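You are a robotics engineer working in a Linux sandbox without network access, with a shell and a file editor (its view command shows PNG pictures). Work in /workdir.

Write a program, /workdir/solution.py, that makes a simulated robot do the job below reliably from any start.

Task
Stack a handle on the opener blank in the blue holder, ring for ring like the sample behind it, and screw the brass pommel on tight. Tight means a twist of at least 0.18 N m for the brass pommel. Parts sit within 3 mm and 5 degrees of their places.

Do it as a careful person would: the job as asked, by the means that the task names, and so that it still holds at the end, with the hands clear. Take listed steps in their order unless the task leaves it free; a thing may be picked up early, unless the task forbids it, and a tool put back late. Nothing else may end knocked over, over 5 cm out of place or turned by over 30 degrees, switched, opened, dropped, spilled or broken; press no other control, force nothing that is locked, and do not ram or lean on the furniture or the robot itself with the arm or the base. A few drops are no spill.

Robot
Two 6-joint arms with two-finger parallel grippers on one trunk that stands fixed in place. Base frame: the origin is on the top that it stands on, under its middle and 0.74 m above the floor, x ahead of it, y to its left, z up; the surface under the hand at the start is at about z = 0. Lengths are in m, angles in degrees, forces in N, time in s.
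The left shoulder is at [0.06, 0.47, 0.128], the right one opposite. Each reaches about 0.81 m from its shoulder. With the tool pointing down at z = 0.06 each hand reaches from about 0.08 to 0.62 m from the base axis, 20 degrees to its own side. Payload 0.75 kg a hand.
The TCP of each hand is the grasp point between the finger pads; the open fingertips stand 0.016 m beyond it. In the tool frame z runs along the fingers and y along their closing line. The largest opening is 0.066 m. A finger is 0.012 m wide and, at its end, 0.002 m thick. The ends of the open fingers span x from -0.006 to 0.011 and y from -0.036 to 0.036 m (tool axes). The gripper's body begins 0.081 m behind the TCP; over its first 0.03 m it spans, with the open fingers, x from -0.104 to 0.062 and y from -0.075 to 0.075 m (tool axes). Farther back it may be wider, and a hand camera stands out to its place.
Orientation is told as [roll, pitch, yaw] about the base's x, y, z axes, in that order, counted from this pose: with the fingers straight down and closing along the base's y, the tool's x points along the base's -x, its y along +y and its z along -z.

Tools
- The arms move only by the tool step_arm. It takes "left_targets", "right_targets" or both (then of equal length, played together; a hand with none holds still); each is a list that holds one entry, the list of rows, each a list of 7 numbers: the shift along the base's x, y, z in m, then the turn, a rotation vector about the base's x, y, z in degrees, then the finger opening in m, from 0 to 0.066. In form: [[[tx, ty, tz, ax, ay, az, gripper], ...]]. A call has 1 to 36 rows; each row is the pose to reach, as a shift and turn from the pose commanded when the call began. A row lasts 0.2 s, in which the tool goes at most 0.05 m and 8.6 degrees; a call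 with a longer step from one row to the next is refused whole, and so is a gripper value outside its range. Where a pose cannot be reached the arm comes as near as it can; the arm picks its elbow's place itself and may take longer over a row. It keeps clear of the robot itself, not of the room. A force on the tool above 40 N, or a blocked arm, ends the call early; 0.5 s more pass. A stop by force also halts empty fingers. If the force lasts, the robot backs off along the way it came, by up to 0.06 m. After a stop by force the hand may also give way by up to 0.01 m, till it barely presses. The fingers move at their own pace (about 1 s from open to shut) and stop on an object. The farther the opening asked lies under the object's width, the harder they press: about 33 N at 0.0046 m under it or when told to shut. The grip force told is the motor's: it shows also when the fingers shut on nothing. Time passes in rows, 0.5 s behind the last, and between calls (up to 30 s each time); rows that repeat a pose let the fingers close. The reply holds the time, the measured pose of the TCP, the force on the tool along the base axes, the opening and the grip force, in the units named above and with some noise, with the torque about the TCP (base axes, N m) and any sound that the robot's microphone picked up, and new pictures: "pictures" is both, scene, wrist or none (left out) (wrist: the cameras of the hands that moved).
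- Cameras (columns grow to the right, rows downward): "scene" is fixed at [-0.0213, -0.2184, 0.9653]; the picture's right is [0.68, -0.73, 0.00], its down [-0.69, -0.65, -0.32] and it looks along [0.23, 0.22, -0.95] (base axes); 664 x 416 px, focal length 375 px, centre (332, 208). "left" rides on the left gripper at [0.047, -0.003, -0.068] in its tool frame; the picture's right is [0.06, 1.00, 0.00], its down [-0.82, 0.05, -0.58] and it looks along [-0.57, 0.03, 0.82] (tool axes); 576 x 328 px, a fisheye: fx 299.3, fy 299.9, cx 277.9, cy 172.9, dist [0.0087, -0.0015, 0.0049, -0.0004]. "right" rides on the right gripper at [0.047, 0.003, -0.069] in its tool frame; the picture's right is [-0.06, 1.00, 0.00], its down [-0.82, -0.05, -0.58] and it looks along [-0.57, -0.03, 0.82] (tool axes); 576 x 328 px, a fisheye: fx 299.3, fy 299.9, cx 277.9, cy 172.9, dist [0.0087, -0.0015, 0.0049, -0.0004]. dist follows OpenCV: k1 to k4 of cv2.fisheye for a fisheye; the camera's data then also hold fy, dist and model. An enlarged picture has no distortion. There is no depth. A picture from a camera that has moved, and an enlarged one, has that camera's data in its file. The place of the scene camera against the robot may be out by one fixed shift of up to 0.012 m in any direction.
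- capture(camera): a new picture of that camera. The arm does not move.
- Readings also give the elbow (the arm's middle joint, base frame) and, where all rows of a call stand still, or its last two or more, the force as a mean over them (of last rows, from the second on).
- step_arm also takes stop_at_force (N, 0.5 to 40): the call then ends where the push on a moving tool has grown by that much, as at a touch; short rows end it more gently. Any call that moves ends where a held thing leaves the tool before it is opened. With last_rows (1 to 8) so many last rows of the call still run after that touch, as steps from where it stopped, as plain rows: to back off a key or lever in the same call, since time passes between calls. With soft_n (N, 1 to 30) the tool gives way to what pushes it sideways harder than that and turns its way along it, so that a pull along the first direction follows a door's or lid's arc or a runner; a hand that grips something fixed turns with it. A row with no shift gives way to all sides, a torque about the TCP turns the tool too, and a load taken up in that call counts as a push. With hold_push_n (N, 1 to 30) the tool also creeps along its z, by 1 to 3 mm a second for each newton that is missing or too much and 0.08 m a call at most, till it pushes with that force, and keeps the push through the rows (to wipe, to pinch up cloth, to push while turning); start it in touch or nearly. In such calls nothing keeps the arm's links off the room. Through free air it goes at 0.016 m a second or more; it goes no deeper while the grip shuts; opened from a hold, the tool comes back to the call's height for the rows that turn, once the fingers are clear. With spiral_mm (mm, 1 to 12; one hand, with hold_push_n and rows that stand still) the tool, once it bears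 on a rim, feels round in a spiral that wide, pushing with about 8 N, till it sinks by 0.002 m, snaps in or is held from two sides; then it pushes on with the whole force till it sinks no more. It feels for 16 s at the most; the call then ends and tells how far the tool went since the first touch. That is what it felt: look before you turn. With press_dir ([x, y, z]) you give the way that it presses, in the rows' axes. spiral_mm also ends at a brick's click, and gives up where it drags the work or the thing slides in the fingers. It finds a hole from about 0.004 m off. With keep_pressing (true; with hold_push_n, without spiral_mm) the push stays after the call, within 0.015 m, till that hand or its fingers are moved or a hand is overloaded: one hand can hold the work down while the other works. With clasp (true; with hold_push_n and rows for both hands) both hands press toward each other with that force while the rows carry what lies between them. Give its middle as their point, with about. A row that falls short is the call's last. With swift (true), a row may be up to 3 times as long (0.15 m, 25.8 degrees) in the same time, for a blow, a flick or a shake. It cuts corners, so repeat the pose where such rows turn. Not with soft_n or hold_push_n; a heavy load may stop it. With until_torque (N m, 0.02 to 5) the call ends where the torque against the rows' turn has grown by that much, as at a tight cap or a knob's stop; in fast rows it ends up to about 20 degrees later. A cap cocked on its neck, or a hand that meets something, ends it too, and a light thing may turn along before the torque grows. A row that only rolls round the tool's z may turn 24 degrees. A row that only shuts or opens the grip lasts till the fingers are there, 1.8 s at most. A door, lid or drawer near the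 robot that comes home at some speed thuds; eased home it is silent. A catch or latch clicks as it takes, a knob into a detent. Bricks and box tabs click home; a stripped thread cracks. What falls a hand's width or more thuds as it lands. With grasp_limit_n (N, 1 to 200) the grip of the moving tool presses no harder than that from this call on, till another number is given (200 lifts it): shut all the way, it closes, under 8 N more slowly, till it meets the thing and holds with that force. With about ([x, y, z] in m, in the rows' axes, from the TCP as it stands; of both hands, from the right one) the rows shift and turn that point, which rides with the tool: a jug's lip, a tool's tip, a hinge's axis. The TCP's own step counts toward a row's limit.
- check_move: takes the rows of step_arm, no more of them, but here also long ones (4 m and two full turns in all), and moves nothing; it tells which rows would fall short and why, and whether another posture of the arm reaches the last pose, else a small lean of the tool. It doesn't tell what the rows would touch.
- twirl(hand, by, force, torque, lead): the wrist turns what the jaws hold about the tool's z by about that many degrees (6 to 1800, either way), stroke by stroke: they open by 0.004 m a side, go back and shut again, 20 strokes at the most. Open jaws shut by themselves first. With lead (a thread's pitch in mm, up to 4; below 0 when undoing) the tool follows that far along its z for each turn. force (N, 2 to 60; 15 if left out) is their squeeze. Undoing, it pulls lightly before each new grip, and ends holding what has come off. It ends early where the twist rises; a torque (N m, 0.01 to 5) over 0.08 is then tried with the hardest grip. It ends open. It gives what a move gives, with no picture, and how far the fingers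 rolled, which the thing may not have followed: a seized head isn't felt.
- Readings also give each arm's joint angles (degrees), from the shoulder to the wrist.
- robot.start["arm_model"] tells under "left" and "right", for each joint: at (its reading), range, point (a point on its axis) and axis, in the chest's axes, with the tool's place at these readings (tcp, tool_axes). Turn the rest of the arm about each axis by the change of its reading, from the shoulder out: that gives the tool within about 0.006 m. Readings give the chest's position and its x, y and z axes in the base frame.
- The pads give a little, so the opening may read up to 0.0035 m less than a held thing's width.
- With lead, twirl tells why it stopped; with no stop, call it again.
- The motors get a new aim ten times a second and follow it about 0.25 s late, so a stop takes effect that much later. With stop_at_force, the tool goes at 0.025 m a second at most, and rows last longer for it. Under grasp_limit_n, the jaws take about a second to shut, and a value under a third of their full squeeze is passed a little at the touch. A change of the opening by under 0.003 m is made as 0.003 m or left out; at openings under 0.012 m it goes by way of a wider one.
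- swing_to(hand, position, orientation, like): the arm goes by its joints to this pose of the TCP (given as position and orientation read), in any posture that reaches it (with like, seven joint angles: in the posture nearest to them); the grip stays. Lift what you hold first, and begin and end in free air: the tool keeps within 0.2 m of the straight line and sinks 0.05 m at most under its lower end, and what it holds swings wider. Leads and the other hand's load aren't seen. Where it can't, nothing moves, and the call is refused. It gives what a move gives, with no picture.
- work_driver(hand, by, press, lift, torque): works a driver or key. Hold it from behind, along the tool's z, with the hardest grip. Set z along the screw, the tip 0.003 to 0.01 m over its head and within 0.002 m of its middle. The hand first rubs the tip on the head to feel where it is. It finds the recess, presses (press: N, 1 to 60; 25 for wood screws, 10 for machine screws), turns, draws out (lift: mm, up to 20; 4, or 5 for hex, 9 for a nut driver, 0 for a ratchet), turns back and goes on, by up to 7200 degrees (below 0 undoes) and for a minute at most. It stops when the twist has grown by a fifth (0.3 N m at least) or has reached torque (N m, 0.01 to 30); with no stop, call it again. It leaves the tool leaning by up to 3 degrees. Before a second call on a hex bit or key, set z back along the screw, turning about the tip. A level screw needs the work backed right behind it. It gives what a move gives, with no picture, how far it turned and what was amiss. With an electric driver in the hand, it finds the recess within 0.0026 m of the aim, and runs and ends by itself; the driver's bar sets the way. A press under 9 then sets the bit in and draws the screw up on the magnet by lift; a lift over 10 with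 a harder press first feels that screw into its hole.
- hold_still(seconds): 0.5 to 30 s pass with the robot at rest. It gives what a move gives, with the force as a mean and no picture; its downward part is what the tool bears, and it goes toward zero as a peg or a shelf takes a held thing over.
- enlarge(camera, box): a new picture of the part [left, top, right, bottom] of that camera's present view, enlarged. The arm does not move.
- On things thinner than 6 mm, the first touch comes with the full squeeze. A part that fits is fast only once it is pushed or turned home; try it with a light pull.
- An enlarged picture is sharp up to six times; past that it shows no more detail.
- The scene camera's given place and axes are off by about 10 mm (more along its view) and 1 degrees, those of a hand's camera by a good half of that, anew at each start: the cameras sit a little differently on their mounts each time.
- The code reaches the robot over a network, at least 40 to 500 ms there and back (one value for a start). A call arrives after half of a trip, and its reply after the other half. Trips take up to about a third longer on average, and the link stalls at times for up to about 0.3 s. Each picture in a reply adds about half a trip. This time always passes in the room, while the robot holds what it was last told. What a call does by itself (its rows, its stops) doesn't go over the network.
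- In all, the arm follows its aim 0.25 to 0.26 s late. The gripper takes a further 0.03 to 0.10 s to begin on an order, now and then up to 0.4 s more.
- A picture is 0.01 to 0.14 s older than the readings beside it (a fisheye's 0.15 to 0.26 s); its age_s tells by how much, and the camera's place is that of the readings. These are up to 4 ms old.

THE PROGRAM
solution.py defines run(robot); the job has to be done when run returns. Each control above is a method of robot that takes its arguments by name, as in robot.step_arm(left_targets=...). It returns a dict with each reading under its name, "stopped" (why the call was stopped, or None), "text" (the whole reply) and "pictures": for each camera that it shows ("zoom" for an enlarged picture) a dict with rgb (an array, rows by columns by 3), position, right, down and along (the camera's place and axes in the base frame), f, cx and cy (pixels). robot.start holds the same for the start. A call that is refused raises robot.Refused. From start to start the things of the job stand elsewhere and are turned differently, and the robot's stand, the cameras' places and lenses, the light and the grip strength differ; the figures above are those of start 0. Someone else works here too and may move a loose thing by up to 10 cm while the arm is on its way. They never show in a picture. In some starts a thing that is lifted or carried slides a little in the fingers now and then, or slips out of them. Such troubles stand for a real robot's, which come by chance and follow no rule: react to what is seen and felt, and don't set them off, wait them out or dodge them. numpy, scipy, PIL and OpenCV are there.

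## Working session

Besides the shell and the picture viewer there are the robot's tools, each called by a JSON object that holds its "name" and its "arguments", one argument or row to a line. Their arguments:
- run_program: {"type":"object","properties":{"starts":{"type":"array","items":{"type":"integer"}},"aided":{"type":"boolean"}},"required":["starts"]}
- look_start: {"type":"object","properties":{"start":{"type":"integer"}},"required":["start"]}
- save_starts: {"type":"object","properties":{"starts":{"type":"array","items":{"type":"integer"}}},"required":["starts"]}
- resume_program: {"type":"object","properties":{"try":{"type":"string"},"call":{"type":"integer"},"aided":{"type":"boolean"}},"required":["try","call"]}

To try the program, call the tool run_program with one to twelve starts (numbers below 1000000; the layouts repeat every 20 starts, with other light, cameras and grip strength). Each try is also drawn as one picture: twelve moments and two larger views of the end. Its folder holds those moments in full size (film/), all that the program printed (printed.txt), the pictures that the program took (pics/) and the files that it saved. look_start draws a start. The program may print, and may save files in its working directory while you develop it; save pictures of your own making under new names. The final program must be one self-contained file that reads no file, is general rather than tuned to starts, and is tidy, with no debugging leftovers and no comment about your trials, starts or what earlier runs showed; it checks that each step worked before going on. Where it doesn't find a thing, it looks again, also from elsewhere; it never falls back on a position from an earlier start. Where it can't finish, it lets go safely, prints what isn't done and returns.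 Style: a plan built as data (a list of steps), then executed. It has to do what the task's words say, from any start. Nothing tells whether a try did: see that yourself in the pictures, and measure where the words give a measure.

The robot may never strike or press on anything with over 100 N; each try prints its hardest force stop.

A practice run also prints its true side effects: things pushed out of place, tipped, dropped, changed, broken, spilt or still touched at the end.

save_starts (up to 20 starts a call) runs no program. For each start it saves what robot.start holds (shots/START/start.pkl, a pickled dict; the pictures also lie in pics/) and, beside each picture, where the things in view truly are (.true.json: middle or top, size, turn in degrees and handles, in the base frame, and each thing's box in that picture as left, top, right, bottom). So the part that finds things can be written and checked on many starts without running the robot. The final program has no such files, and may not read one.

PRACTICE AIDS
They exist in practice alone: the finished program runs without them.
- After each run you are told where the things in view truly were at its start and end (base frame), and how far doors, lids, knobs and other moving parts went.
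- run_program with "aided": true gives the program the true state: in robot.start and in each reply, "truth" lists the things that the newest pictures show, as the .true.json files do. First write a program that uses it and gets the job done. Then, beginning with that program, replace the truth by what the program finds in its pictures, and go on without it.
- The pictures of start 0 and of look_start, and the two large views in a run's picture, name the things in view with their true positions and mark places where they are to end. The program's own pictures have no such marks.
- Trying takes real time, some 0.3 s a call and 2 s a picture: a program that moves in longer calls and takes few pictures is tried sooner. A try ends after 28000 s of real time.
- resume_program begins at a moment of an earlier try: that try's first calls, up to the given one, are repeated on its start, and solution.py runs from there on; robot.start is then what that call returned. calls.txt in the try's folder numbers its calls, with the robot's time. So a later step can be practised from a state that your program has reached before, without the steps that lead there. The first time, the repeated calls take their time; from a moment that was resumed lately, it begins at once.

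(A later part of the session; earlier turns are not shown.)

```bash
cd /workdir; cat src/p8_survey.py
```

```text
# ---------------------------------------------------------------- looking round

@dataclass
class Sighting:
    """A fixture's pose in a hand camera's frame, with the weight of its six coordinates."""
    arm: Arm
    q: np.ndarray
    fixture: Fixture
    relative: tuple
    weight: np.ndarray


class Survey:
    """Moves the arms clear of what is known, looks, and keeps the bench and the arms' errors up to date."""

    def __init__(self, robot):
        self.robot = robot
        self.arms = [Arm(robot, side) for side in ("left", "right")]
        self.bench = Bench([arm.told.shoulder for arm in self.arms])
        self.scene_level = table_level(View(robot.start["pictures"]["scene"]))
        self.sightings = []
        self.last_seen = {}
        self.misses = 0
        self.errors = np.zeros((2, len(Arm.ERROR_SPREAD)))

    def travel(self, arm, goal, opening=None, hold=1):
        """Take an arm to these joint angles by the shortest way that clears everything."""
        for other in self.arms:
            if other is not arm and goal is not arm.home:
                self.park(other)
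        arm.opening = arm.opening if opening is None else opening
        obstacles, gap = self.bench.obstacles(), max(arm.gap, arm.opening)
        heights = (0, 0.08, 0.14, 0.2, 0.255, 0.29) if self.sightings else (0.3,)
        ways = [arm.rows_along([arm.q, arm.lifted(arm.q, first), arm.lifted(goal, last), goal])
                for first, last in product(heights, repeat=2)]
        best = None
        for way in sorted(ways, key=len):
            fine = np.vstack([arm.q, *(np.linspace(a, b, 4)[1:] for a, b in zip([arm.q, *way], way))])
            room = clearance(arm.body(fine, gap, arm.load), obstacles)
            gone = np.r_[0, np.cumsum(np.linalg.norm(np.diff(arm.linkage.forward(fine)[0], axis=0), axis=1))]
            wanted = np.minimum(room[0] + 0.15 * gone, room[-1] + 0.15 * (gone[-1] - gone)).clip(max=0.025)
            lack = (wanted - room).max()
            if best is None or lack < best[0]:
                best = lack, way
            if lack < 0.002:
                break
        if best[0] > 0.015:
            raise Setback(f"the {arm.side} arm has no free way")
        arm.play(best[1], hold, free=hold > 0)
        if np.abs(arm.q - goal).max() > np.radians(12):
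            raise Setback(f"the {arm.side} arm fell short of its goal")

    def park(self, arm):
        if not arm.parked:
            self.travel(arm, arm.home, hold=0)

    def viewpoint(self, arm, point, distance, yaws, tilts=(0, -10, 10, 20, 30)):
        """Joint angles that show a point above the open fingertips, or None."""
        obstacles = self.bench.obstacles()
        sight = arm.mount[0] + distance * arm.mount[1] @ unit(np.array([0, -0.17, 1]))
        for yaw, tilt in product(yaws, tilts):
            axes = attitude(yaw, tilt)
            q = arm.linkage.inverse((point - axes @ sight, axes))
            if arm.can_take(q) and clearance(arm.body(q, WIDE_OPEN), obstacles)[0] > 0.035:
                return q
        return None

    def nearest_arms(self, point):
        return sorted(self.arms, key=lambda arm: norm(point - arm.told.shoulder))

    def overlook(self, arm, point, distance=0.38, turned=0, half_width=160):
        """A wide picture of a point from above, or None where the arm can't show it."""
        yaws = arm.bearing(point) + turned + np.array([0, 20, -20, 45, -45])
        q = self.viewpoint(arm, point, distance, yaws)
        if q is None:
            return None
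        self.travel(arm, q, WIDE_OPEN, hold=2)
        return arm.look(point, half_width)

    def scene(self):
        for arm in self.arms:
            self.park(arm)
        return View(self.robot.capture(camera="scene")["pictures"]["scene"])

    def sight(self, arm, view, fixture, near=None):
        """Find a fixture in a hand's picture, and from it the arm's errors and the picture's pose; or None."""
        poses = find_fixture(view, arm.level, fixture, 2)
        poses = [pose for pose in poses if near is None or norm(pose[0] - near[0]) < 0.12]
        if not poses:
            return None
        sight = unit(poses[0][0] - view.pose[0])
        starts = [view.align(fixture.outline, nudged(poses[0], np.r_[depth * sight, 0, 0, yaw]), 0.012)
                  for depth, yaw in product((-0.016, -0.008, 0, 0.008, 0.016), (-0.05, 0, 0.05))]
        fit = max((view.fit(fixture.outline, pose, [0.01] * 3 + [0.04] * 3)
                   for pose, _ in sorted(starts, key=lambda start: -start[1])[:3]), key=lambda fit: fit.support)
        if fit.support < 0.35 or fit.seen < 0.5:
            return None
        lever = np.eye(6)
        lever[:3, 3:] = np.cross(np.eye(3), fit.pose[0] - view.pose[0]).T
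        spread = (np.linalg.inv(0.1 * fit.information + np.eye(6))
                  + lever @ np.diag(np.square([0.0007] * 3 + [0.002] * 3)) @ lever.T)
        if fixture is not HOLDER:
            spread += np.diag([1, 1, 0, 0, 0, 1])
        relative = compose(invert(view.pose), fit.pose)
        self.sightings.append(Sighting(arm, arm.q, fixture, relative, np.linalg.cholesky(np.linalg.inv(spread)).T))
        self.calibrate()
        position, axes = compose(arm.camera, relative)
        pose = standing(*position[:2], np.radians(heading(axes[:, 0])))
        view.pose = compose(pose, invert(relative))
        return pose

    def calibrate(self):
        """Choose the arms' errors so that all fixtures stand level on the table and the holder in one place."""
        def residuals(flat):
            errors = flat.reshape(self.errors.shape)
            models = {arm: arm.with_errors(own * Arm.ERROR_SPREAD) for arm, own in zip(self.arms, errors)}
            poses = [compose(compose(models[s.arm][0].forward(s.q), models[s.arm][1]), s.relative) for s in self.sightings]
            holders = [pose for pose, s in zip(poses, self.sightings) if s.fixture is HOLDER]
            rows = [flat]
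            for pose, s in zip(poses, self.sightings):
                same = holders if s.fixture is HOLDER else [pose]
                x, y, _ = np.mean([other[0] for other in same], axis=0)
                facing = sum(other[1][:, 0] * np.sign(other[1][:, 0] @ pose[1][:, 0]) for other in same)
                rows.append(s.weight @ difference(pose, standing(x, y, np.radians(heading(facing)))))
            return np.concatenate(rows)

        solution = least_squares(residuals, self.errors.ravel(), loss="soft_l1", f_scale=2.5, max_nfev=8, ftol=1e-3)
        self.errors = solution.x.reshape(self.errors.shape)
        for arm, own in zip(self.arms, self.errors):
            arm.linkage, arm.mount = arm.with_errors(own * Arm.ERROR_SPREAD)

    def sweep(self, first):
        """Wide pictures from either hand: of these points, then of the whole table."""
        others = [np.array([x, y, 0]) for x, y in product((0.25, 0.42, 0.1), (0, 0.22, -0.22))]
        for point in [*first, *others]:
            for arm in self.nearest_arms(point):
                view = self.overlook(arm, point, 0.42)
                if view is not None:
                    yield arm, view
                    break

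    def seat_cameras(self):
        for arm in self.arms:
            if not arm.seat_camera(View(self.robot.start["pictures"][arm.side])):
                self.travel(arm, arm.lifted(arm.home + [0.4 * np.sign(-arm.told.shoulder[1]), 0, 0, 0, 0, 0], 0.3), WIDE_OPEN, 2)
                if not arm.seat_camera(View(self.robot.capture(camera=arm.side)["pictures"][arm.side])):
                    raise Setback(f"the {arm.side} camera doesn't show its fingers")
            arm.anchor()

    def find_fixtures(self):
        """Place the boards, the holder and the sample roughly."""
        bench = self.bench

        def search(view, level):
            for pose in find_fixture(view, level, BOARD, 2):
                if len(bench.boards) < 2 and all(norm(pose[0] - board[0]) > 0.15 for board in bench.boards):
                    bench.boards.append(pose)
            bench.holder = bench.holder or next(iter(find_fixture(view, level, HOLDER)), None)
            bench.sample = bench.sample or next(iter(find_fixture(view, level, SAMPLE)), None)
            if bench.holder is not None:
                bench.tip = bench.holder[0] + ROD_TOP * UP
            return len(bench.boards) == 2 and bench.holder is not None and bench.sample is not None

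        if search(self.scene(), self.scene_level):
            return
        between = [np.mean([board[0] for board in bench.boards], axis=0)] if bench.boards else []
        if not any(search(view, arm.level) for arm, view in self.sweep(between)):
            raise Setback("the boards, the holder and the sample aren't all to be seen")

    def note_parts(self, arm, view, point, sought=None):
        """Bring the list of parts up to date with a hand's picture; one kind is sought any way up."""
        bench, within = self.bench, 0.2
        bench.cover(view)
        earlier = list(bench.parts)
        for spot in spot_parts(view, arm.level, np.array([point[:2] - within, point[:2] + within]), 0.021):
            part = identify(view, arm.level, spot, bench)
            if part is not None:
                part.pose = on_sight(view, part.pose[0], bench.resting_height(part.kind, part.pose[0])), part.pose[1]
            elif sought is not None:
                fit, doubt = fit_any_way_up(view, arm.level, sought, spot, 0.008)
                part = Part(sought, fit.pose, {**dict.fromkeys(HEIGHT, 40.0), sought: doubt}) if doubt < 13 else None
            if part is not None:
                bench.note(part)
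        for part in [part for part in earlier if part in bench.parts]:
            round_it = view.project(part.pose[0] + lattice((-0.018, 0.018), (-0.018, 0.018), [0]))
            if view.shows(round_it).all() and np.abs(part.pose[0] - point)[:2].max() < within - 0.015:
                bench.parts.remove(part)

    def look_round(self, point, distance, turned, sought):
        """Look anew at what is round a point."""
        bench = self.bench
        for arm in self.nearest_arms(point):
            view = self.overlook(arm, point, distance, turned)
            if view is not None:
                for index, board in enumerate(bench.boards):
                    if norm(board[0] - point) < 0.12:
                        bench.boards[index] = self.sight(arm, view, BOARD, board) or board
                self.note_parts(arm, view, point, sought)
                return

    def survey_board(self, index, arm, distance, turned):
        board = self.bench.boards[index]
        view = self.overlook(arm, board[0], distance, turned)
        pose = view and self.sight(arm, view, BOARD, board)
        if pose is None:
            return False
        self.bench.boards[index], arm.level = pose, table_level(view)
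        self.note_parts(arm, view, pose[0])
        return True

    def survey_holder(self, arm, turned):
        bench = self.bench
        view = self.overlook(arm, bench.holder[0], 0.38, turned, 70)
        pose = view and self.sight(arm, view, HOLDER, bench.holder)
        if pose is None:
            return False
        bench.holder, bench.tip = pose, pose[0] + ROD_TOP * UP
        return True

    def survey_with(self, side):
        """Show an arm its board from two sides, and the holder."""
        arm = next(arm for arm in self.arms if arm.side == side)
        index = int(np.argmin([norm(board[0] - arm.told.shoulder) for board in self.bench.boards]))
        for look, ways in ((lambda way: self.survey_board(index, arm, *way), [(0.38, -35), (0.42, 0), (0.38, 60)]),
                           (lambda way: self.survey_holder(arm, way), [0, 50, -50]),
                           (lambda way: self.survey_board(index, arm, *way), [(0.29, 35), (0.35, 35), (0.38, -60)])):
            if not any(map(look, ways)):
                raise Setback(f"the {side} hand's camera doesn't find its board or the holder")

    def face(self, pose, turned):
        """A hand's picture of an upright handle from the front, or None."""
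        middle = pose[0] + 0.125 * UP
        yaws = heading(pose[1][:, 0]) + turned + np.array([0, 15, -15, 30, -30])
        for arm in self.nearest_arms(middle):
            q = self.viewpoint(arm, middle, 0.26, yaws, (30, 20, 10))
            if q is not None:
                self.travel(arm, q, WIDE_OPEN, hold=2)
                return arm, arm.look(middle, 135)
        return None, None
```

```bash
cd /workdir; cat src/p9_hands.py
```

```text
# ---------------------------------------------------------------- taking parts up

RING_TILTS = (20, 26, 32, 38, 45, 54, 63)
BACK_OFF = 0.035


@dataclass
class Grasp:
    cost: float
    arm: Arm
    part: Part
    pose: tuple
    opening: float

    @property
    def hover(self):
        return shifted(self.pose, -BACK_OFF * self.pose[1][:, 2])


@lru_cache
def holds(kind, tilt):
    """Ways to have a part between the pads with the tool tilted against its axis: cost, and its middle."""
    half = HEIGHT[kind] / 2
    flank = np.linspace(-half, 0.001 if kind == POMMEL else half, 21)
    ways = []
    for across, deep in product((0.004, 0.007) if tilt else (0.0015,), np.arange(0.003, 0.0225, 0.001)):
        x, z = across - flank * np.sin(np.radians(tilt)), deep - flank * np.cos(np.radians(tilt))
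        low, high, _ = finger_section(FINGERTIP - z)
        touch = ((z < FINGERTIP) & (x > low) & (x < high)).mean() * np.ptp(flank)
        overhang = (FINGERTIP - deep) * np.cos(np.radians(tilt)) - half
        if touch > 0.0028 and overhang < (0.006 if tilt else -0.002):
            cost = (2 * (1 - touch / np.ptp(flank)) + 60 * max(0, overhang - 0.002)
                    + 0.3 * (across > 0.005) + max(0, abs(tilt) - RING_TILTS[0]) / 12)
            ways.append((cost, np.array([across, 0, deep])))
    return ways


def upright(load, yaw):
    """The tool's attitude, at this heading, that stands a held part upright."""
    axes = attitude(yaw, 0)
    return swing(axes @ load.axis, UP) @ axes


def underside(load):
    return load.pose[0] - load.axis * HEIGHT[load.kind] / 2


def carrying(load, axes, point):
    """The tool's pose that has the middle of the held part's underside at this point."""
    return point - axes @ underside(load), axes


class Hands(Survey):
    """Finds parts, takes them up and sets them down."""

    def rod_approach(self, arm, load):
        """The heading at which an arm best brings a load to the rod, and where it hovers to see both; or None."""
        obstacles, tip = self.bench.obstacles(), self.bench.tip
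        turns = (0, 15, -15, 30, -30, 50, -50, 90, -90)
        turns = turns[self.misses % 3:] + turns[:self.misses % 3]
        for elbow, turned, aside in product(np.radians([42, 28]), turns, (0, 0.01)):
            yaw = arm.bearing(tip) + turned
            axes = upright(load, yaw)
            eye = axes @ (arm.mount[0] - underside(load))
            above = max(0.012, (0.02 - aside) * eye[2] / max(0.02, norm(eye[:2]) - RADIUS))
            hover = carrying(load, axes, tip + above * UP - aside * unit(eye * [1, 1, 0]))
            q = np.array([arm.linkage.inverse(pose) for pose in (hover, carrying(load, axes, tip - 0.004 * UP))])
            if arm.can_take(q).all() and q[0, 2] > elbow and clearance(arm.body(q[0], 0.03), obstacles)[0] > 0.008:
                return yaw, hover
        return None

    def rod_tilts(self, arm, kind):
        """The tilts of the tool with which an arm can bring such a part to the rod."""
        return [tilt for tilt in ((0,) if kind == POMMEL else RING_TILTS)
                if self.rod_approach(arm, Part(kind, (np.array([0.002, 0, 0.01]), attitude(0, tilt).T)))]

    def best_grasp(self, arm, part, tilts):
        """The cheapest grasp of a part that the arm can take without touching anything else, or None."""
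        centre = part.pose[0]
        first_yaw = arm.bearing(centre) if part.level else heading(part.axis)
        axes = [part.axis] if part.level or part.kind == POMMEL else [part.axis, -part.axis]
        options = []
        for axis, yaw, tilt in product(axes, first_yaw + np.arange(0, 360, 12), tilts):
            frame = swing(UP, axis) @ attitude(yaw, tilt)
            awkward = abs((heading(-frame[:, 0]) - arm.bearing(centre) + 180) % 360 - 180) / 100
            if frame[2, 2] < -0.5:
                options += [(cost + awkward + dearer, centre - frame @ middle, frame, opening)
                            for cost, middle in holds(part.kind, tilt) for dearer, opening in ((0, 0.042), (0.4, 0.034))]
        options.sort(key=lambda option: option[0])
        obstacles, best = self.bench.obstacles(without=part), None
        for first in range(0, len(options), 120):
            if best is not None and best.cost < options[first][0] + 0.1:
                break
            costs, positions, frames, openings = map(np.array, zip(*options[first:first + 120]))
            q, q_mid, q_hover = (arm.linkage.inverse((positions - back * frames[..., 2], frames))
                                 for back in (0, 0.012, BACK_OFF))
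            for opening in np.unique(openings):
                rows = np.flatnonzero((openings == opening) & arm.can_take(q) & arm.can_take(q_hover))
                if len(rows):
                    room = np.min([clearance(arm.body(at[rows], gap), obstacles) - spare for at, gap, spare in (
                        (q, opening, 0), (q, 2 * RADIUS, 0), (q_mid, opening, 0), (q_hover, opening, 0.004))], axis=0)
                    total = np.where(room > 0, costs[rows] + 500 * np.maximum(0, 0.0033 - room), np.inf)
                    k = rows[total.argmin()]
                    if total.min() < (np.inf if best is None else best.cost):
                        best = Grasp(total.min(), arm, part, (positions[k], frames[k]), opening)
        return best

    def choose(self, kind, arms, tilts_for):
        """The best grasp of any known part of this kind, or None."""
        best = None
        pairs = [(arm, part) for arm in arms for part in self.bench.parts if part.kind == kind]
        for arm, part in sorted(pairs, key=lambda pair: self.detour(*pair)):
            if best is None or self.detour(arm, part) + 0.5 < best[0]:
                grasp = self.best_grasp(arm, part, tilts_for(arm))
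                if grasp is not None and (best is None or grasp.cost + self.detour(arm, part) < best[0]):
                    best = grasp.cost + self.detour(arm, part), grasp

    def detour(self, arm, part):
        """What speaks against this arm's taking this part, other than the grasp itself."""
        far = max(0, norm(part.pose[0] - arm.told.shoulder) - 0.4)
        return 10 * far + 0.5 * arm.parked + 0.1 * max(0, part.doubt[part.kind]) + 2 * part.failures

    def inspect(self, arm, part):
        """Look at a part from close by; return it as it lies, and how far the arm is out there."""
        bench, kind = self.bench, part.kind
        view = arm.look(part.pose[0], 105)
        bench.cover(view)
        bench.parts.remove(part)
        area = np.array([part.pose[0][:2] - 0.05, part.pose[0][:2] + 0.05])
        spots = sorted(spot_parts(view, arm.level, area, part.top), key=lambda spot: norm(spot - part.pose[0]))
        others = (identify(view, arm.level, spot, bench) for spot in spots[:3])
        found = next((other for other in others if other and (other.kind == kind or bench.note(other))), None)
        found = settle_pose(view, arm.level, found or part, found is not None)
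        if found is None:
            self.last_seen[kind] = part.pose[0]
            raise Setback(f"the {kind} isn't where it was")
        drift = found.pose[0] - part.pose[0]
        if not (found.level and part.level and norm(drift) < 0.017):
            rise = found.pose[0][2] - bench.resting_height(kind, found.pose[0])
            drift = rise * UP if found.level and abs(rise) < 0.005 else arm.drift * UP
        found.pose, found.failures, arm.drift = shifted(found.pose, -drift), part.failures, drift
        bench.parts.append(found)
        return found

    def pick(self, grasp, tilts):
        """Take a part up, after a close look at it."""
        arm, part = grasp.arm, grasp.part
        for _ in range(4):
            self.travel(arm, arm.linkage.inverse(grasp.hover), grasp.opening)
            part = self.inspect(arm, part)
            grasp = self.best_grasp(arm, part, tilts)
            if grasp is None:
                raise Setback(f"the {part.kind} can't be reached as it lies")
            grasp.pose = shifted(grasp.pose, arm.drift)
            change = difference(grasp.hover, arm.tool)
            if norm(change[:3]) < 0.016 and norm(change[3:]) < np.radians(15):
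                break
        else:
            raise Setback(f"the {part.kind} doesn't keep its place")
        seen = shifted(part.pose, arm.drift)
        middle, near = place(invert(grasp.pose), seen[0]), shifted(grasp.pose, 0.002 * UP)
        arm.opening, self.last_seen[part.kind] = grasp.opening, part.pose[0]
        try:
            arm.slide(shifted(grasp.pose, -0.018 * grasp.pose[1][:, 2]), near, step=0.009, hold=1)
            if not arm.settle(near, middle, 0.0015, 0.0012):
                raise Setback(f"the fingers didn't get down to the {part.kind}")
            arm.steer(grasp.pose, middle)
            arm.jaws(0, grasp_limit_n=FULL_GRIP)
            if not 0.021 < arm.gap < 0.028:
                raise Setback(f"the fingers didn't close on the {part.kind}")
        except Setback:
            part.failures += 1
            arm.jaws(grasp.opening)
            arm.slide(grasp.hover)
            raise
        position, axes = compose(invert(arm.tool), seen)
        axis = axes[:, 2] * (1 if part.kind == POMMEL else -np.sign(axes[2, 2]))
        arm.load = Part(part.kind, (position * [1, 0, 1], swing(UP, unit(axis * [1, 0, 1]))), part.doubt)
        self.bench.parts.remove(part)
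        arm.slide(shifted(arm.tool, 0.03 * UP), step=0.01)

    def search(self, kind, thorough):
        """Look for a part: round where one last was and, if thorough, all over the table."""
        bench = self.bench
        centre = self.last_seen.pop(kind, bench.holder[0]) * [1, 1, 0]
        looks = [(centre, 0.3, -30), (centre, 0.4, 40)]
        if thorough:
            places = sorted(lattice((0.05, 0.25, 0.45), (-0.36, -0.12, 0.12, 0.36), [0]), key=lambda at: norm(at - centre))
            looks += [(point, 0.38, 0) for point in places]
        known = sum(part.kind == kind for part in bench.parts)
        for point, distance, turned in looks:
            self.look_round(point, distance, turned, kind)
            if sum(part.kind == kind for part in bench.parts) > known:
                return

    def take_up(self, kind, arms, tilts_for):
        """Have one of these arms hold a part of this kind, and return that arm."""
        if kind in self.last_seen:
            self.search(kind, thorough=False)
        if all(part.kind != kind for part in self.bench.parts):
            self.search(kind, thorough=True)
        grasp = self.choose(kind, arms, tilts_for)
        if grasp is None:
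            return None
        self.pick(grasp, tilts_for(grasp.arm))
        del self.last_seen[kind]
        return grasp.arm

    def free_place(self, arm, takers):
        """The tool's pose that stands the held part on a free piece of table within these arms' reach."""
        obstacles, load = self.bench.obstacles(), arm.load
        points = lattice(np.arange(0.08, 0.5, 0.02), np.arange(-0.4, 0.41, 0.02), [0])
        room = clearance((points[:, None] + 0.002 * UP, np.zeros(1)), obstacles[1:])
        stretch = np.max([outside(np.linalg.norm(points - one.told.shoulder, axis=1), 0.3, 0.42) for one in (arm, *takers)], axis=0)
        away = np.linalg.norm((points - arm.tool[0])[:, :2], axis=1)
        for point, turned in product(points[np.argsort(stretch + 0.05 * away - 3 * room.clip(max=0.06))[:30]], (0, 40, -40)):
            pose = carrying(load, upright(load, arm.bearing(point) + turned), point)
            q = np.array([arm.linkage.inverse(shifted(pose, height * UP)) for height in (0.005, 0.03)])
            if arm.can_take(q).all() and clearance(arm.body(q, 0.042), obstacles[1:]).min() > 0.012:
                return pose
        raise Setback(f"there is no free place for the {load.kind}")

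    def set_down(self, arm, takers=()):
        """Stand the held part upright on the table."""
        pose, load = self.free_place(arm, takers), arm.load
        hover = shifted(pose, 0.03 * UP)
        self.travel(arm, arm.linkage.inverse(hover))
        arm.slide(shifted(pose, 0.008 * UP), step=0.008)
        arm.slide(shifted(pose, (arm.drift[2] - 0.004) * UP), step=0.003, hold=1)
        centre = place(arm.tool, load.pose[0])
        arm.load = None
        self.bench.parts.append(Part(load.kind, standing(*centre[:2], z=HEIGHT[load.kind] / 2), load.doubt))
        arm.jaws(0.042)
        arm.slide(shifted(arm.tool, -BACK_OFF * arm.tool[1][:, 2]))

    def fetch(self, kind):
        """Return an arm that holds such a part in a way that it can be put on the rod."""
        for arm in self.arms:
            if arm.load is not None:
                if arm.load.kind == kind and self.fit_for_rod(arm):
                    return arm
                self.set_down(arm)
        tilts = {arm: self.rod_tilts(arm, kind) for arm in self.arms}
        able = [arm for arm in self.arms if tilts[arm]]
        if not able:
            raise Setback(f"neither hand can bring a {kind} to the rod")
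        askew = kind == POMMEL and not all(part.level for part in self.bench.parts if part.kind == kind)
        arm = None if askew else self.take_up(kind, able, tilts.get)
        if arm is None:
            helper = self.take_up(kind, self.arms, lambda arm: (0, -20, -40, -55, *RING_TILTS))
            if helper is None:
                self.bench.parts = [part for part in self.bench.parts if part.kind != kind]
                raise Setback(f"no {kind} is found within reach")
            self.set_down(helper, able[:1])
            arm = self.take_up(kind, able, tilts.get)
        if arm is None:
            raise Setback(f"the {kind} can't be taken for the rod")
        return arm

    def fit_for_rod(self, arm):
        square = arm.load.kind != POMMEL or degrees_between(arm.load.axis, -UP) < 4
        return square and self.misses % 3 != 2 and self.rod_approach(arm, arm.load) is not None
```

```bash
cd /workdir; cat src/pa_build.py; cat dev/rec.py dev/tr.py dev/hyb.py dev/dv.py
```

```text
# ---------------------------------------------------------------- building the handle

TIGHT = 0.28
RUNNING_GRIP = 10
POMMEL_IN_HAND = np.array([0.0018, 0, 0.0098])


class Job(Hands):
    """The steps of the job."""

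    def __init__(self, robot):
        super().__init__(robot)
        self.pattern = ()
        self.screwer = None
        self.seated = False

    def read_sample(self):
        """Read the sample's rings from different sides until two readings agree."""
        bench, readings = self.bench, []
        for turned in (0, 25, -25, 45, -45):
            arm, view = self.face(bench.sample, turned)
            pose = view and self.sight(arm, view, SAMPLE, bench.sample)
            if pose is not None:
                bench.sample = pose
                kinds = read_handle(view, pose)
                if kinds and kinds in readings:
                    self.pattern = kinds
                    return
                readings.append(kinds)
        raise Setback("the sample can't be read")

    def measure_load(self, arm, view):
        """Find how the part now lies in the fingers."""
        outline, expected = part_outline(arm.load.kind), compose(arm.tool, arm.load.pose)
        best = None
        for pitch, depth in product((0, 0.2, -0.2, 0.45, -0.45), (0, 0.004, -0.004)):
            start = nudged(expected, np.r_[depth * unit(expected[0] - view.pose[0]), pitch * arm.tool[1][:, 1]])
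            fit = view.fit(outline, view.align(outline, start, 0.008)[0], [0.003] * 3 + [0.1] * 3)
            if best is None or fit.support > best.support + 0.02:
                best = fit
            if best.support > 0.6:
                break
        if best.support < 0.3:
            raise Setback(f"the {arm.load.kind} doesn't show in the fingers")
        if arm.load.kind == POMMEL and degrees_between(best.pose[1][:, 2], -arm.tool[1][:, 2]) < 10:
            best = view.fit(outline, (best.pose[0], arm.tool[1] @ TOOL_DOWN), [0.003] * 3 + [0.001] * 3)
        arm.load = replace(arm.load, pose=compose(invert(arm.tool), best.pose))
        view.cover(place(best.pose, outline(place(invert(best.pose), view.pose[0]))[0]), 2)

    def measure_tip(self, view):
        """Find the rod's end; the blank has some play in its holder."""
        bench = self.bench
        outline, sight = tip_outline(ROD_TOP - bench.stack_top), unit(bench.tip - view.pose[0])
        fits = []
        for depth in (0, 0.005, -0.005):
            start, _ = view.align(outline, (bench.tip + depth * sight, np.eye(3)), 0.012)
            fits.append(view.fit(outline, start, [0.01, 0.01, 0.004, 0.01, 0.01, 0.001],
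                                 prior=(np.r_[start[0][:2], bench.tip[2]], np.eye(3))))
        best = max(fits, key=lambda fit: fit.support)
        if best.support < 0.3 or best.seen < 0.7:
            raise Setback("the rod's end doesn't show")
        bench.tip = best.pose[0]

    def line_up(self, arm):
        """Bring the held part just over the rod's end; return the tool's attitude there."""
        bench = self.bench
        for look in range(3):
            approach = self.rod_approach(arm, arm.load)
            if approach is None:
                raise Setback(f"the {arm.load.kind} can't be brought to the rod as it is held")
            yaw, hover = approach
            change = difference(hover, arm.tool)
            if look and norm(change[:3]) < 0.016 and norm(change[3:]) < np.radians(16):
                break
            self.travel(arm, arm.linkage.inverse(hover), hold=2)
            view = arm.look((bench.tip + place(arm.tool, arm.load.pose[0])) / 2, 100)
            self.measure_load(arm, view)
            self.measure_tip(view)
        if arm.load.kind == POMMEL and not self.fit_for_rod(arm):
            raise Setback("the pommel has turned in the fingers")
        axes = upright(arm.load, yaw)
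        near = carrying(arm.load, axes, bench.tip + 0.004 * UP)
        arm.slide(shifted(near, 0.005 * UP), near, step=0.007, hold=1, free=True)
        if not arm.settle(near, underside(arm.load), 0.0008, 0.002):
            raise Setback(f"the {arm.load.kind} doesn't come to rest over the rod")
        return axes

    def enter(self, arm):
        """Put the held part's hole over the rod's end; return the tool's attitude there."""
        self.misses += 1
        axes = self.line_up(arm)
        entered = carrying(arm.load, axes, self.bench.tip - 0.0055 * UP)
        arm.slide(entered, step=0.004, hold=1)
        if arm.miss(entered, underside(arm.load))[2] > 0.0032:
            arm.slide(shifted(entered, 0.022 * UP))
            raise Setback(f"the {arm.load.kind} caught on the rod's end")
        self.misses = 0
        return axes

    def stack(self, kind):
        """Put a ring on the rod, lower it to the stack and let it go."""
        arm, bench = self.fetch(kind), self.bench
        axes = self.enter(arm)
        load, foot, rise = arm.load, bench.holder[0], (bench.tip[2] - ROD_TOP) * UP
        heights = np.arange(bench.stack_top + 0.002, ROD_TOP - 0.005, 0.001)
        points = foot + (bench.tip - rise - foot) * heights[:, None] / ROD_TOP
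        q = arm.linkage.inverse((points - axes @ underside(load), np.tile(axes, (len(points), 1, 1))))
        barred = ~arm.can_take(q) | (clearance(arm.body(q, 0.022), bench.obstacles()) < 0.002)
        arm.load = None
        if not barred[-1]:
            with suppress(Halt):
                arm.slide(carrying(load, axes, points[np.flatnonzero(barred).max(initial=-1) + 1] + rise), step=0.011)
        arm.jaws(0.04)
        view = arm.look(points[0] + HEIGHT[kind] * UP, 90)
        bench.stacked.append(kind)
        arm.slide(shifted(arm.tool, 0.035 * unit(axes[:, 0] * [1, 1, 0]) + 0.012 * UP), step=0.02)

    def roll_range(self, arm):
        """The last joint's angles between which the hand can turn on the spot."""
        angles = np.radians(np.arange(-165, 166, 15))
        q = np.c_[np.tile(arm.q[:5], (len(angles), 1)), angles]
        obstacles = self.bench.obstacles()
        barred = angles[clearance(arm.body(q, 0.04), obstacles[obstacles[:, -1] > 0.2]) < 0.02]
        return (barred[barred < arm.q[5]].max(initial=-np.pi) + 0.3, barred[barred > arm.q[5]].min(initial=np.pi) - 0.3)

    def start_pommel(self):
        """Set the pommel on the rod and start it on its thread."""
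        arm = self.screwer = self.fetch(POMMEL)
        self.enter(arm)
        arm.load = None
        self.stroke(arm, 12)

    def stroke(self, arm, pace_deg):
        """Turn the gripped pommel as far as the wrist goes or till it seats, and let it go."""
        try:
            arm.roll(max(0, self.roll_range(arm)[1] - arm.q[5]), pace_deg, until_torque=0.12)
        except Halt:
            self.seated = True
        arm.jaws(0.04)
        if self.seated:
            arm.anchor()

    def regrip(self, arm, start, grip):
        """Wind the open hand back, centre it on the pommel and grip."""
        arm.roll(start - arm.q[5], 23)
        outline = part_outline(POMMEL)
        expected = place(arm.tool, POMMEL_IN_HAND), np.eye(3)
        view = arm.look(expected[0], 90)
        starts = [view.align(outline, shifted(expected, depth * unit(expected[0] - view.pose[0])), 0.008)[0]
                  for depth in (0, 0.005, -0.005)]
        fit = max((view.fit(outline, pose, [0.005] * 3 + [0.001] * 3) for pose in starts), key=lambda fit: fit.support)
        if fit.support < 0.4:
            raise Setback("the pommel doesn't show on the rod")
        axes = attitude(heading(-arm.tool[1][:, 0]), 0)
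        if not arm.settle((fit.pose[0] - axes @ POMMEL_IN_HAND, axes), POMMEL_IN_HAND, 0.0011, 0.0011):
            raise Setback("the hand doesn't come to rest round the pommel")
        arm.jaws(0, grasp_limit_n=grip)
        if not 0.023 < arm.gap < 0.028:
            arm.jaws(0.04)
            raise Setback("the fingers didn't close on the pommel")

    def run_down(self):
        arm = self.screwer
        for _ in range(12):
            if self.seated:
                return
            self.regrip(arm, self.roll_range(arm)[0], RUNNING_GRIP)
            self.stroke(arm, 15)
        raise Setback("the pommel doesn't seat")

    def tighten(self):
        """Turn the seated pommel on in small steps until the wrist feels the twist."""
        arm = self.screwer
        self.regrip(arm, min(arm.q[5], self.roll_range(arm)[1] - 2), FULL_GRIP)
        for _ in range(40):
            arm.roll(np.radians(2.5), 3)
            print(f"twist {arm.twist:.2f} j6 {np.degrees(arm.q[5]):.1f} gap {arm.gap:.4f}")
            if arm.twist > TIGHT:
                break
        arm.jaws(0.04)
        arm.look(place(arm.tool, POMMEL_IN_HAND), 90)

    def clear_hands(self):
        for arm in self.arms:
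            if arm is self.screwer:
                arm.slide(shifted(arm.tool, 0.025 * UP))
            self.park(arm)

    def compare(self):
        arm, view = self.face(self.bench.holder if self.bench.holder[1][0, 0] > 0 else compose(self.bench.holder, standing(0, 0, np.pi)), 0)
        self.park(arm)

    def recover(self):
        """Take stock after a setback."""
        for arm in self.arms:
            if arm.load is not None and arm.gap < 0.02:
                self.last_seen[arm.load.kind] = arm.tool[0]
                arm.load = None


# ---------------------------------------------------------------- the plan

@dataclass(frozen=True)
class Step:
    aim: str
    action: object
    arguments: tuple = ()
    attempts: int = 3


def looking_plan(job):
    return [
        Step("check the hand cameras", job.seat_cameras),
        Step("find the boards, the holder and the sample", job.find_fixtures),
        Step("look over the left board", job.survey_with, ("left",)),
        Step("look over the right board", job.survey_with, ("right",)),
        Step("read the sample", job.read_sample),
    ]


def building_plan(job):
    rings = job.pattern[:-1]
    return [
        *(Step(f"stack ring {number} ({kind})", job.stack, (kind,), 8) for number, kind in enumerate(rings, 1)),
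        Step("start the pommel on the rod", job.start_pommel, attempts=8),
        Step("screw the pommel down", job.run_down),
        Step("tighten the pommel", job.tighten),
        Step("clear the hands", job.clear_hands),
        Step("compare the handle with the sample", job.compare),
    ]


def execute(job, plan):
    """Do the steps in their order, each as often as it takes and may; return those left undone."""
    for index, step in enumerate(plan):
        for _ in range(step.attempts):
            try:
                step.action(*step.arguments)
                break
            except (Setback, job.robot.Refused) as setback:
                print(f"{step.aim}: {setback}")
                job.recover()
        else:
            return plan[index:]
    return []


def run(robot):
    job = Job(robot)
    undone = execute(job, looking_plan(job)) or execute(job, building_plan(job))
    print("Not done: " + "; ".join(step.aim for step in undone) if undone else "The handle is stacked and tight.")

import pickle as _pk, time as _tm, traceback as _tb
class _Rec:
    def __init__(s,r): s._r=r; s.start=r.start; s.Refused=r.Refused; s.log=[('start',{},s._slim(r.start))]
    def _slim(s,r):
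        r=dict(r); r['pictures']={c:{**{k:v for k,v in p.items() if k!='rgb'},'png':cv2.imencode('.png',p['rgb'])[1]} for c,p in (r.get('pictures') or {}).items()}; return r
    def __getattr__(s,n):
        def f(**k):
            try: r=getattr(s._r,n)(**k)
            except s.Refused as e: s.log.append((n,k,{'refused':str(e)})); raise
            s.log.append((n,k,s._slim(r))); return r
        return f
_run=run
def run(robot):
    r=_Rec(robot)
    try: _run(r)
    except Exception: _tb.print_exc()
    finally: _pk.dump(r.log,open('log.pkl','wb'))
"""tr.py RUN from to : replay the run's own solution with a trace"""
from dv import *
import types,io,contextlib
def module(run,own=True):
    d=sorted(glob.glob(f'/workdir/runs/{run}*/log.pkl'),key=len)[0][:-8]
    src=open(d+'/solution.py').read() if own else ''.join(open(f).read() for f in sorted(glob.glob('/workdir/src/p*.py')))
    if 'import pickle as _pk' in src: src=src[:src.index('import pickle as _pk')]
    src=src.replace("    job = Job(robot)","    global job; job = Job(robot)")
    M=types.ModuleType('m'); sys.modules['m']=M; exec(compile(src,d+'/solution.py','exec'),M.__dict__); return M
def mm(v): return np.round(np.array(v)*1000,1)
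def wrap(o,n,after=None,before=None):
    f=getattr(o,n)
    def g(*a,**k):
        s=before and before(*a,**k)
        r=f(*a,**k)
        if after: after(r,s,*a,**k)
        return r
    setattr(o,n,g)
def trace(run,a=0,b=9999,own=True,level=2,hook=None):
    M=module(run,own); L=load(run); R=Replay(L[:b+1])
    def P(*x,**k):
        if R.i>=a: print(f'[{R.i} t{next(L[j][2]["t"] for j in range(min(R.i,len(L)-1),-1,-1) if "t" in L[j][2]):.0f}]',*x)
    M.print=lambda *x:P('!!',*x); M.P=P; M.R=R
    if level>1: wrap(M.Arm,'play',lambda r,s,arm,path,*x,**k:P(' play',arm.side[0],len(path),'err',mm(arm.tool[0]-arm.linkage.forward(path[-1])[0]),'dq',np.degrees(arm.q-path[-1]).round(2),'move',np.degrees(path[-1]-s).round(2),'lead',np.degrees(arm.lead).round(2)),lambda arm,*x,**k:arm.q)
    wrap(M.Arm,'settle',lambda r,s,arm,goal,pt,*x:P('settle',r,mm(arm.miss(goal,pt))))
    wrap(M.Job,'inspect',lambda r,s,J,arm,p:P('inspect',arm.side[0],r.kind,mm(r.pose[0]),'tilt %.0f'%degrees_between(r.axis,UP),'drift',mm(arm.drift)))
    wrap(M.Job,'pick',None,lambda J,g,t:P('PICK',g.arm.side[0],g.part.kind,mm(g.part.pose[0]),'cost %.2f'%g.cost,'tilt %.0f'%degrees_between(-g.pose[1][:,2],UP),'mid',mm(place(invert(g.pose),g.part.pose[0])),'tilts',t))
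    wrap(M.Job,'measure_load',lambda r,s,J,arm,v:P('load',mm(arm.load.pose[0]),arm.load.axis.round(2),'was',mm(s.pose[0]),s.axis.round(2)),lambda J,arm,v:arm.load)
    wrap(M.Job,'measure_tip',lambda r,s,J,*x:P('tip',mm(J.bench.tip)))
    wrap(M.Job,'set_down',None,lambda J,arm,*x:P('SET DOWN',arm.side))
    wrap(M.Job,'search',None,lambda J,*x,**k:P('SEARCH',x,k))
    if hook: hook(M,P)
    try: M.run(R)
    except End as e: print('End',e)
    return M,L
if __name__=='__main__':
    A=sys.argv[2:]; trace(sys.argv[1],int(A[0]) if A else 0,int(A[1]) if A[1:] else 9999,level=int(A[2]) if A[2:] else 2)

import pickle as _pk, traceback as _tb, glob as _gl
class _Rec:
    def __init__(s,r):
        s._r=r; s.Refused=r.Refused; s.i=0
        s.old=_pk.load(open(_gl.glob(f'/workdir/runs/{RESUME[0]}/log.pkl')[0],'rb'))[:RESUME[1]+1]; s.log=list(s.old); s.start=s._fat(s.old[0][2])
    def _fat(s,r):
        r=dict(r); r['pictures']={c:{**p,'rgb':cv2.imdecode(p['png'],1)} for c,p in (r.get('pictures') or {}).items()}; return r
    def _slim(s,r):
        r=dict(r); r['pictures']={c:{**{k:v for k,v in p.items() if k!='rgb'},'png':cv2.imencode('.png',p['rgb'])[1]} for c,p in (r.get('pictures') or {}).items()}; return r
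    def __getattr__(s,n):
        def f(**k):
            s.i+=1
            if s.i<len(s.old):
                if s.old[s.i][0]!=n: raise SystemError(f'replay diverged at {s.i}: {n}')
                if 'refused' in s.old[s.i][2]: raise s.Refused(s.old[s.i][2]['refused'])
                return s._fat(s.old[s.i][2])
            try: r=getattr(s._r,n)(**k)
            except s.Refused as e: s.log.append((n,k,{'refused':str(e)})); raise
            s.log.append((n,k,s._slim(r))); return r
        return f
_run=run
def run(robot):
    r=_Rec(robot)
    try: _run(r)
    except Exception: _tb.print_exc()
    finally: _pk.dump(r.log,open('log.pkl','wb'))
import sys,pickle,glob,json,time
sys.path.insert(0,'/workdir/dev')
from mont import mont
for f in sorted(glob.glob('/workdir/src/p*.py')): exec(compile(open(f).read(),f,'exec'))
np.set_printoptions(precision=4,suppress=True,linewidth=220)
def load(run):
    log=pickle.load(open(sorted(glob.glob(f'/workdir/runs/{run}*/log.pkl'),key=len)[0],'rb'))
    for n,k,r in log:
        for p in (r.get('pictures') or {}).values():
            if 'png' in p: p['rgb']=cv2.imdecode(p.pop('png'),1)
    return log
class End(BaseException): pass
class Replay:
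    class Refused(Exception): pass
    def __init__(s,log): s.log=log; s.start=log[0][2]; s.i=0
    def __getattr__(s,n):
        def f(**k):
            s.i+=1
            if s.i>=len(s.log) or s.log[s.i][0]!=n: raise End(f'{s.i} {n}')
            if 'refused' in s.log[s.i][2]: raise s.Refused(s.log[s.i][2]['refused'])
            return s.log[s.i][2]
        return f
def pics(log): return [(i,c,p) for i,(n,k,r) in enumerate(log) for c,p in (r.get('pictures') or {}).items()]
def start(s): return pickle.load(open(f'/workdir/shots/{s}/start.pkl','rb'))
def truth(s):
    T={}
    for f in glob.glob(f'/workdir/shots/{s}/pics/*.true.json'):
        d=json.load(open(f)); d=d if isinstance(d,list) else d.get('things',d)
        for t in d: T[(t['name'],tuple(t['centre']))]=t
    return list(T.values())
def draw(v,uv,col=(255,0,255),scale=1,im=None):
    im=cv2.resize(v.image.astype(np.uint8),None,fx=scale,fy=scale,interpolation=cv2.INTER_CUBIC) if im is None else im
    for x in uv:
        if np.abs(x).max()<5000: cv2.circle(im,tuple(int(k) for k in np.round((x+.5)*scale-.5)),1 if scale>1 else 0,col,-1)
    return im
def crop(im,uv,pad=20,size=500):
    c=(uv.min(0)+uv.max(0))/2; h=(uv.max(0)-uv.min(0)).max()/2+pad; k=size/2/h
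    M=np.array([[k,0,size/2-k*c[0]],[0,k,size/2-k*c[1]]]); return cv2.warpAffine(im,M,(size,size),flags=cv2.INTER_CUBIC),uv*k+M[:,2]
def show(v,outline,pose,size=500,pad=20,col=(255,0,255)):
    uv=v.trace(outline,pose)[1]; ins=uv[((uv>0)&(uv<v.size)).all(1)]
    im,_=crop(v.image.astype(np.uint8),ins,pad,size); c=(ins.min(0)+ins.max(0))/2; k=size/2/((ins.max(0)-ins.min(0)).max()/2+pad)
    for x in (uv-c)*k+size/2:
        if np.abs(x).max()<5000: cv2.circle(im,tuple(int(round(t)) for t in x),1,col,-1)
    return im
def fitdims(D,model,x,sig,reaches=(6,6,4,4,3,3,2,2,2)):
    """D: list of [view,pose,spread,arg]; model(x,eye,arg)->outline ; joint refinement"""
    x=np.array(x,float); x0=x.copy(); P0=[d[1] for d in D]; n=len(x)
    for reach in reaches:
        rows=[];rhs=[];W=[]
        for k,(v,pose,sp,arg) in enumerate(D):
            ol=lambda e,x=x:model(x,e,arg); off,uv,nr=v.trace(ol,pose); d,w=v.edges(uv,nr,reach)
            J=np.zeros((len(d),n+6*len(D))); g=((v.project(pose[0]+off+1e-5*np.eye(3)[:,None])-uv)*nr).sum(2).T/1e-5
            J[:,n+6*k:n+6*k+6]=np.c_[g,np.cross(off,g)]
            for i in range(n):
                for e in (1e-7,-1e-7):
                    o2=v.trace(lambda ey:model(x+np.eye(n)[i]*e,ey,arg),pose)[0]
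                    if len(o2)==len(off): J[:,i]=((o2-off)*g).sum(1)/e; break
            rows.append(J);rhs.append(d);W.append(w)
        J=np.vstack(rows);d=np.concatenate(rhs);w=np.concatenate(W)
        S=np.diag(1/np.concatenate([np.ones(n)*sig]+[dd[2] for dd in D])**2); e0=np.concatenate([x0-x]+[difference(p,dd[1]) for p,dd in zip(P0,D)]); t=np.zeros(J.shape[1])
        for _ in range(5):
            r=d-J@t; ww=w/(1+(3*r/reach)**2)**2; H=J.T@(J*ww[:,None])+S; t=np.linalg.solve(H,J.T@(ww*d)+S@e0)
        x=x+t[:n]
        for k,dd in enumerate(D): dd[1]=nudged(dd[1],t[n+6*k:n+6*k+6])
    print('dims',x*1000,'\n  sd',np.sqrt(np.diag(np.linalg.inv(H)))[:n]*1000,'med',np.median(np.abs(r[w>0])))
    return x
```

```bash
cd /workdir; time python3 dev/tr.py 016_start1 0 9999 1 2>&1 | cut -c1-220
```

```text
[24 t50] PICK l brass ferrule [186.4 232.7  22.5] cost 0.00 tilt 20 mid [4. 0. 8.] tilts [20, 26, 32, 38, 45, 54, 63]
[27 t58] inspect l brass ferrule [186.4 232.7  22.5] tilt 0 drift [2.8 6.2 2.5]
[28 t60] settle True [-0.7 -0.  -0.1]
[33 t67] load [2.4 0.5 6.9] [-0.34 -0.   -0.94] was [3.  0.  6.9] [-0.34 -0.   -0.94]
[33 t67] tip [100.   56.2 184.8]
[36 t71] settle True [-0.  -0.6 -0.4]
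[41 t77] PICK l black spacer [236.1 263.   19.5] cost 0.00 tilt 20 mid [ 4. -0. 12.] tilts [20, 26, 32, 38, 45, 54, 63]
[43 t80] inspect l black spacer [236.1 263.   19.5] tilt 0 drift [0.8 7.7 2.4]
[45 t83] settle True [ 0.3  0.2 -0.5]
[50 t90] load [ 3.1  0.5 11.2] [-0.34 -0.   -0.94] was [ 3.6  0.  11.3] [-0.34 -0.   -0.94]
[50 t90] tip [ 99.7  56.2 184.8]
[51 t92] settle True [-0.  -0.6 -1.8]
[56 t98] PICK l red spacer [166.7 152.5  19.5] cost 0.00 tilt 20 mid [ 4. -0. 12.] tilts [20, 26, 32, 38, 45, 54, 63]
[58 t101] inspect l red spacer [166.7 152.5  19.5] tilt 0 drift [6.4 6.8 3.5]
[61 t105] settle True [ 0.3 -1.   0.1]
[66 t112] load [ 3.7  0.5 11.3] [-0.34 -0.   -0.94] was [ 4.2 -0.  11.5] [-0.34 -0.   -0.94]
[66 t112] tip [100.   55.5 184.1]
[68 t114] settle True [-0.7  0.1  0.7]
[73 t121] PICK r white spacer [  14.2 -191.    19.5] cost 0.00 tilt 20 mid [ 4.  0. 12.] tilts [20, 26, 32, 38, 45, 54, 63]
[76 t130] inspect r white spacer [  14.2 -191.    19.5] tilt 0 drift [-1.3  0.8  0.9]
[77 t132] settle True [-1.  -1.1 -0.3]
[80 t136] !! stack ring 4 (white spacer): the right arm has no free way
[80 t136] !! stack ring 4 (white spacer): the right arm has no free way
[80 t136] SET DOWN right
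[85 t146] PICK r white spacer [  77.4 -243.8   19.5] cost 0.00 tilt 20 mid [ 4. -0. 12.] tilts [20, 26, 32, 38, 45, 54, 63]
[87 t149] inspect r white spacer [  77.4 -243.8   19.5] tilt 0 drift [-0.4  1.9  1.8]
[88 t151] settle True [ 0.2 -1.4 -0.8]
[93 t159] load [ 2.7  0.4 11.8] [-0.34  0.01 -0.94] was [ 2.6  0.  11.4] [-0.34  0.   -0.94]
[93 t159] tip [ 93.6  54.4 170.7]
[94 t161] settle False [-1.1  1.6 13.2]
[94 t161] !! stack ring 4 (white spacer): the white spacer doesn't come to rest over the rod
[96 t163] load [ 2.7  0.4 11.7] [-0.34  0.   -0.94] was [ 2.7  0.4 11.8] [-0.34  0.01 -0.94]
[96 t163] tip [ 93.1  54.3 164.1]
[97 t165] settle True [ 0.7 -0.2 -1.4]
[102 t171] PICK r leather washer [  19.4 -249.    21.5] cost 0.00 tilt 20 mid [ 4. -0.  9.] tilts [20, 26, 32, 38, 45, 54, 63]
[102 t171] !! stack ring 5 (leather washer): the right arm has no free way
[102 t171] PICK r leather washer [  19.4 -249.    21.5] cost 0.00 tilt 20 mid [ 4. -0.  9.] tilts [20, 26, 32, 38, 45, 54, 63]
[102 t171] !! stack ring 5 (leather washer): the right arm has no free way
[102 t171] PICK r leather washer [  19.4 -249.    21.5] cost 0.00 tilt 20 mid [ 4. -0.  9.] tilts [20, 26, 32, 38, 45, 54, 63]
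[102 t171] !! stack ring 5 (leather washer): the right arm has no free way
[102 t171] PICK r leather washer [  19.4 -249.    21.5] cost 0.00 tilt 20 mid [ 4. -0.  9.] tilts [20, 26, 32, 38, 45, 54, 63]
[102 t171] !! stack ring 5 (leather washer): the right arm has no free way
[102 t171] PICK r leather washer [  19.4 -249.    21.5] cost 0.00 tilt 20 mid [ 4. -0.  9.] tilts [20, 26, 32, 38, 45, 54, 63]
[102 t171] !! stack ring 5 (leather washer): the right arm has no free way
[102 t171] PICK r leather washer [  19.4 -249.    21.5] cost 0.00 tilt 20 mid [ 4. -0.  9.] tilts [20, 26, 32, 38, 45, 54, 63]
[102 t171] !! stack ring 5 (leather washer): the right arm has no free way
[102 t171] PICK r leather washer [  19.4 -249.    21.5] cost 0.00 tilt 20 mid [ 4. -0.  9.] tilts [20, 26, 32, 38, 45, 54, 63]
[102 t171] !! stack ring 5 (leather washer): the right arm has no free way
[102 t171] PICK r leather washer [  19.4 -249.    21.5] cost 0.00 tilt 20 mid [ 4. -0.  9.] tilts [20, 26, 32, 38, 45, 54, 63]
[102 t171] !! stack ring 5 (leather washer): the right arm has no free way
[102 t171] !! Not done: stack ring 5 (leather washer); stack ring 6 (leather washer); stack ring 7 (copper ring); stack ring 8 (maple sleeve); stack ring 9 (copper ring); stack ring 10 (leather washer); stack ring 11 (le
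real	0m19.933s
user	0m17.289s
sys	0m0.312s
```

```bash
cd /workdir; ls runs/016_start1 runs/016_start1/film; cat runs/016_start1/printed.txt | head -40; cat dev/lg.py dev/m1.py dev/c1.py
```

```text
runs/016_start1:
calls.txt
film
film.png
log.pkl
pics
printed.txt
solution.py

runs/016_start1/film:
00_0s.png
01_12s.png
02_29s.png
03_55s.png
04_67s.png
05_80s.png
06_91s.png
07_103s.png
08_116s.png
09_140s.png
10_159s.png
11_171s.png
stack ring 4 (white spacer): the right arm has no free way
stack ring 4 (white spacer): the right arm has no free way
stack ring 4 (white spacer): the white spacer doesn't come to rest over the rod
stack ring 5 (leather washer): the right arm has no free way
stack ring 5 (leather washer): the right arm has no free way
stack ring 5 (leather washer): the right arm has no free way
stack ring 5 (leather washer): the right arm has no free way
stack ring 5 (leather washer): the right arm has no free way
stack ring 5 (leather washer): the right arm has no free way
stack ring 5 (leather washer): the right arm has no free way
stack ring 5 (leather washer): the right arm has no free way
Not done: stack ring 5 (leather washer); stack ring 6 (leather washer); stack ring 7 (copper ring); stack ring 8 (maple sleeve); stack ring 9 (copper ring); stack ring 10 (leather washer); stack ring 11 (leather washer); stack ring 12 (white spacer); stack ring 13 (blue spacer); stack ring 14 (black spacer); start the pommel on the rod; screw the pommel down; tighten the pommel; clear the hands; compare the handle with the sample
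from dv import *
L=load(sys.argv[1]); a=int(sys.argv[2]); b=int(sys.argv[3]) if len(sys.argv)>3 else 9999; side='left'
for i,(n,k,r) in enumerate(L):
    for h in('left','right'):
        if h+'_targets' in k or k.get('hand')==h: side=h
    if not a<=i<=b: continue
    if 't' not in r or side+'_position' not in r: print(i,n,str(r.get('refused',''))); continue
    rows=k.get(side+'_targets',[[]])[0]
    print(i,n[:5],side[0],'%.1f'%r['t'],len(rows),np.round(np.array(r[side+'_position'])*1000,1),np.round(r[side+'_orientation']).astype(int),'F',np.round(r[side+'_contact_force']).astype(int),'gap %.1f g%.0f'%(r[side+'_finger_gap']*1000,r[side+'_gripper_force']),r['stopped'] or '',[x for x in r['text'].split('\n') if 'sound' in x.lower() or 'heard' in x.lower()])
from dv import *
L=load(sys.argv[1]); P=pics(L)[int(sys.argv[2]) if len(sys.argv)>2 else 0:][:int(sys.argv[3]) if len(sys.argv)>3 else 12]
ims=[]
for i,c,p in P:
    im=p['rgb'].copy(); cv2.putText(im,f'{i} {c}',(5,25),0,.8,(255,0,255),2); ims.append(im)
import inspect; mont(ims,'/workdir/tmp/m.png',4 if len(ims)>6 else 3,480 if len(ims)>6 else 576)
from dv import *
L=load(sys.argv[1]); h=sys.argv[2]; A=Arm(Replay(L),h); print(L[0][2][h+'_orientation'],L[0][2][h+'_position'],L[0][2][h+'_contact_force'])
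D=[]; acc=(np.zeros(3),np.eye(3)); c0=A.told.forward(A.q)
for i,(n,k,r) in enumerate(L):
    if n=='step_arm' and h+'_targets' in k:
        row=np.array(k[h+'_targets'][0][-1]); acc=nudged(acc,np.r_[row[:3],np.radians(row[3:6])]); A.read(r); D.append((i,acc,A.q,r[h+'_contact_force'],np.round(row[3:6])))
def res(x):
    c=nudged(c0,x); return np.concatenate([(((A.told.inverse((c[0]+a[0],a[1]@c[1]))-q+np.pi)%(2*np.pi)-np.pi)/A.slack(q)) for i,a,q,F,_ in D])
x=least_squares(res,np.zeros(6)).x; c=nudged(c0,x); print(x[:3]*1000,np.degrees(x[3:]),np.degrees(turn_of(c[1]@TOOL_DOWN.T)))
R=res(x).reshape(-1,6)
for (i,a,q,F,w),r in zip(D,R): print(i,'q',np.degrees(q).round(1),'cmd-q',(np.degrees(r*A.slack(q))).round(2),'F',F,w)
```

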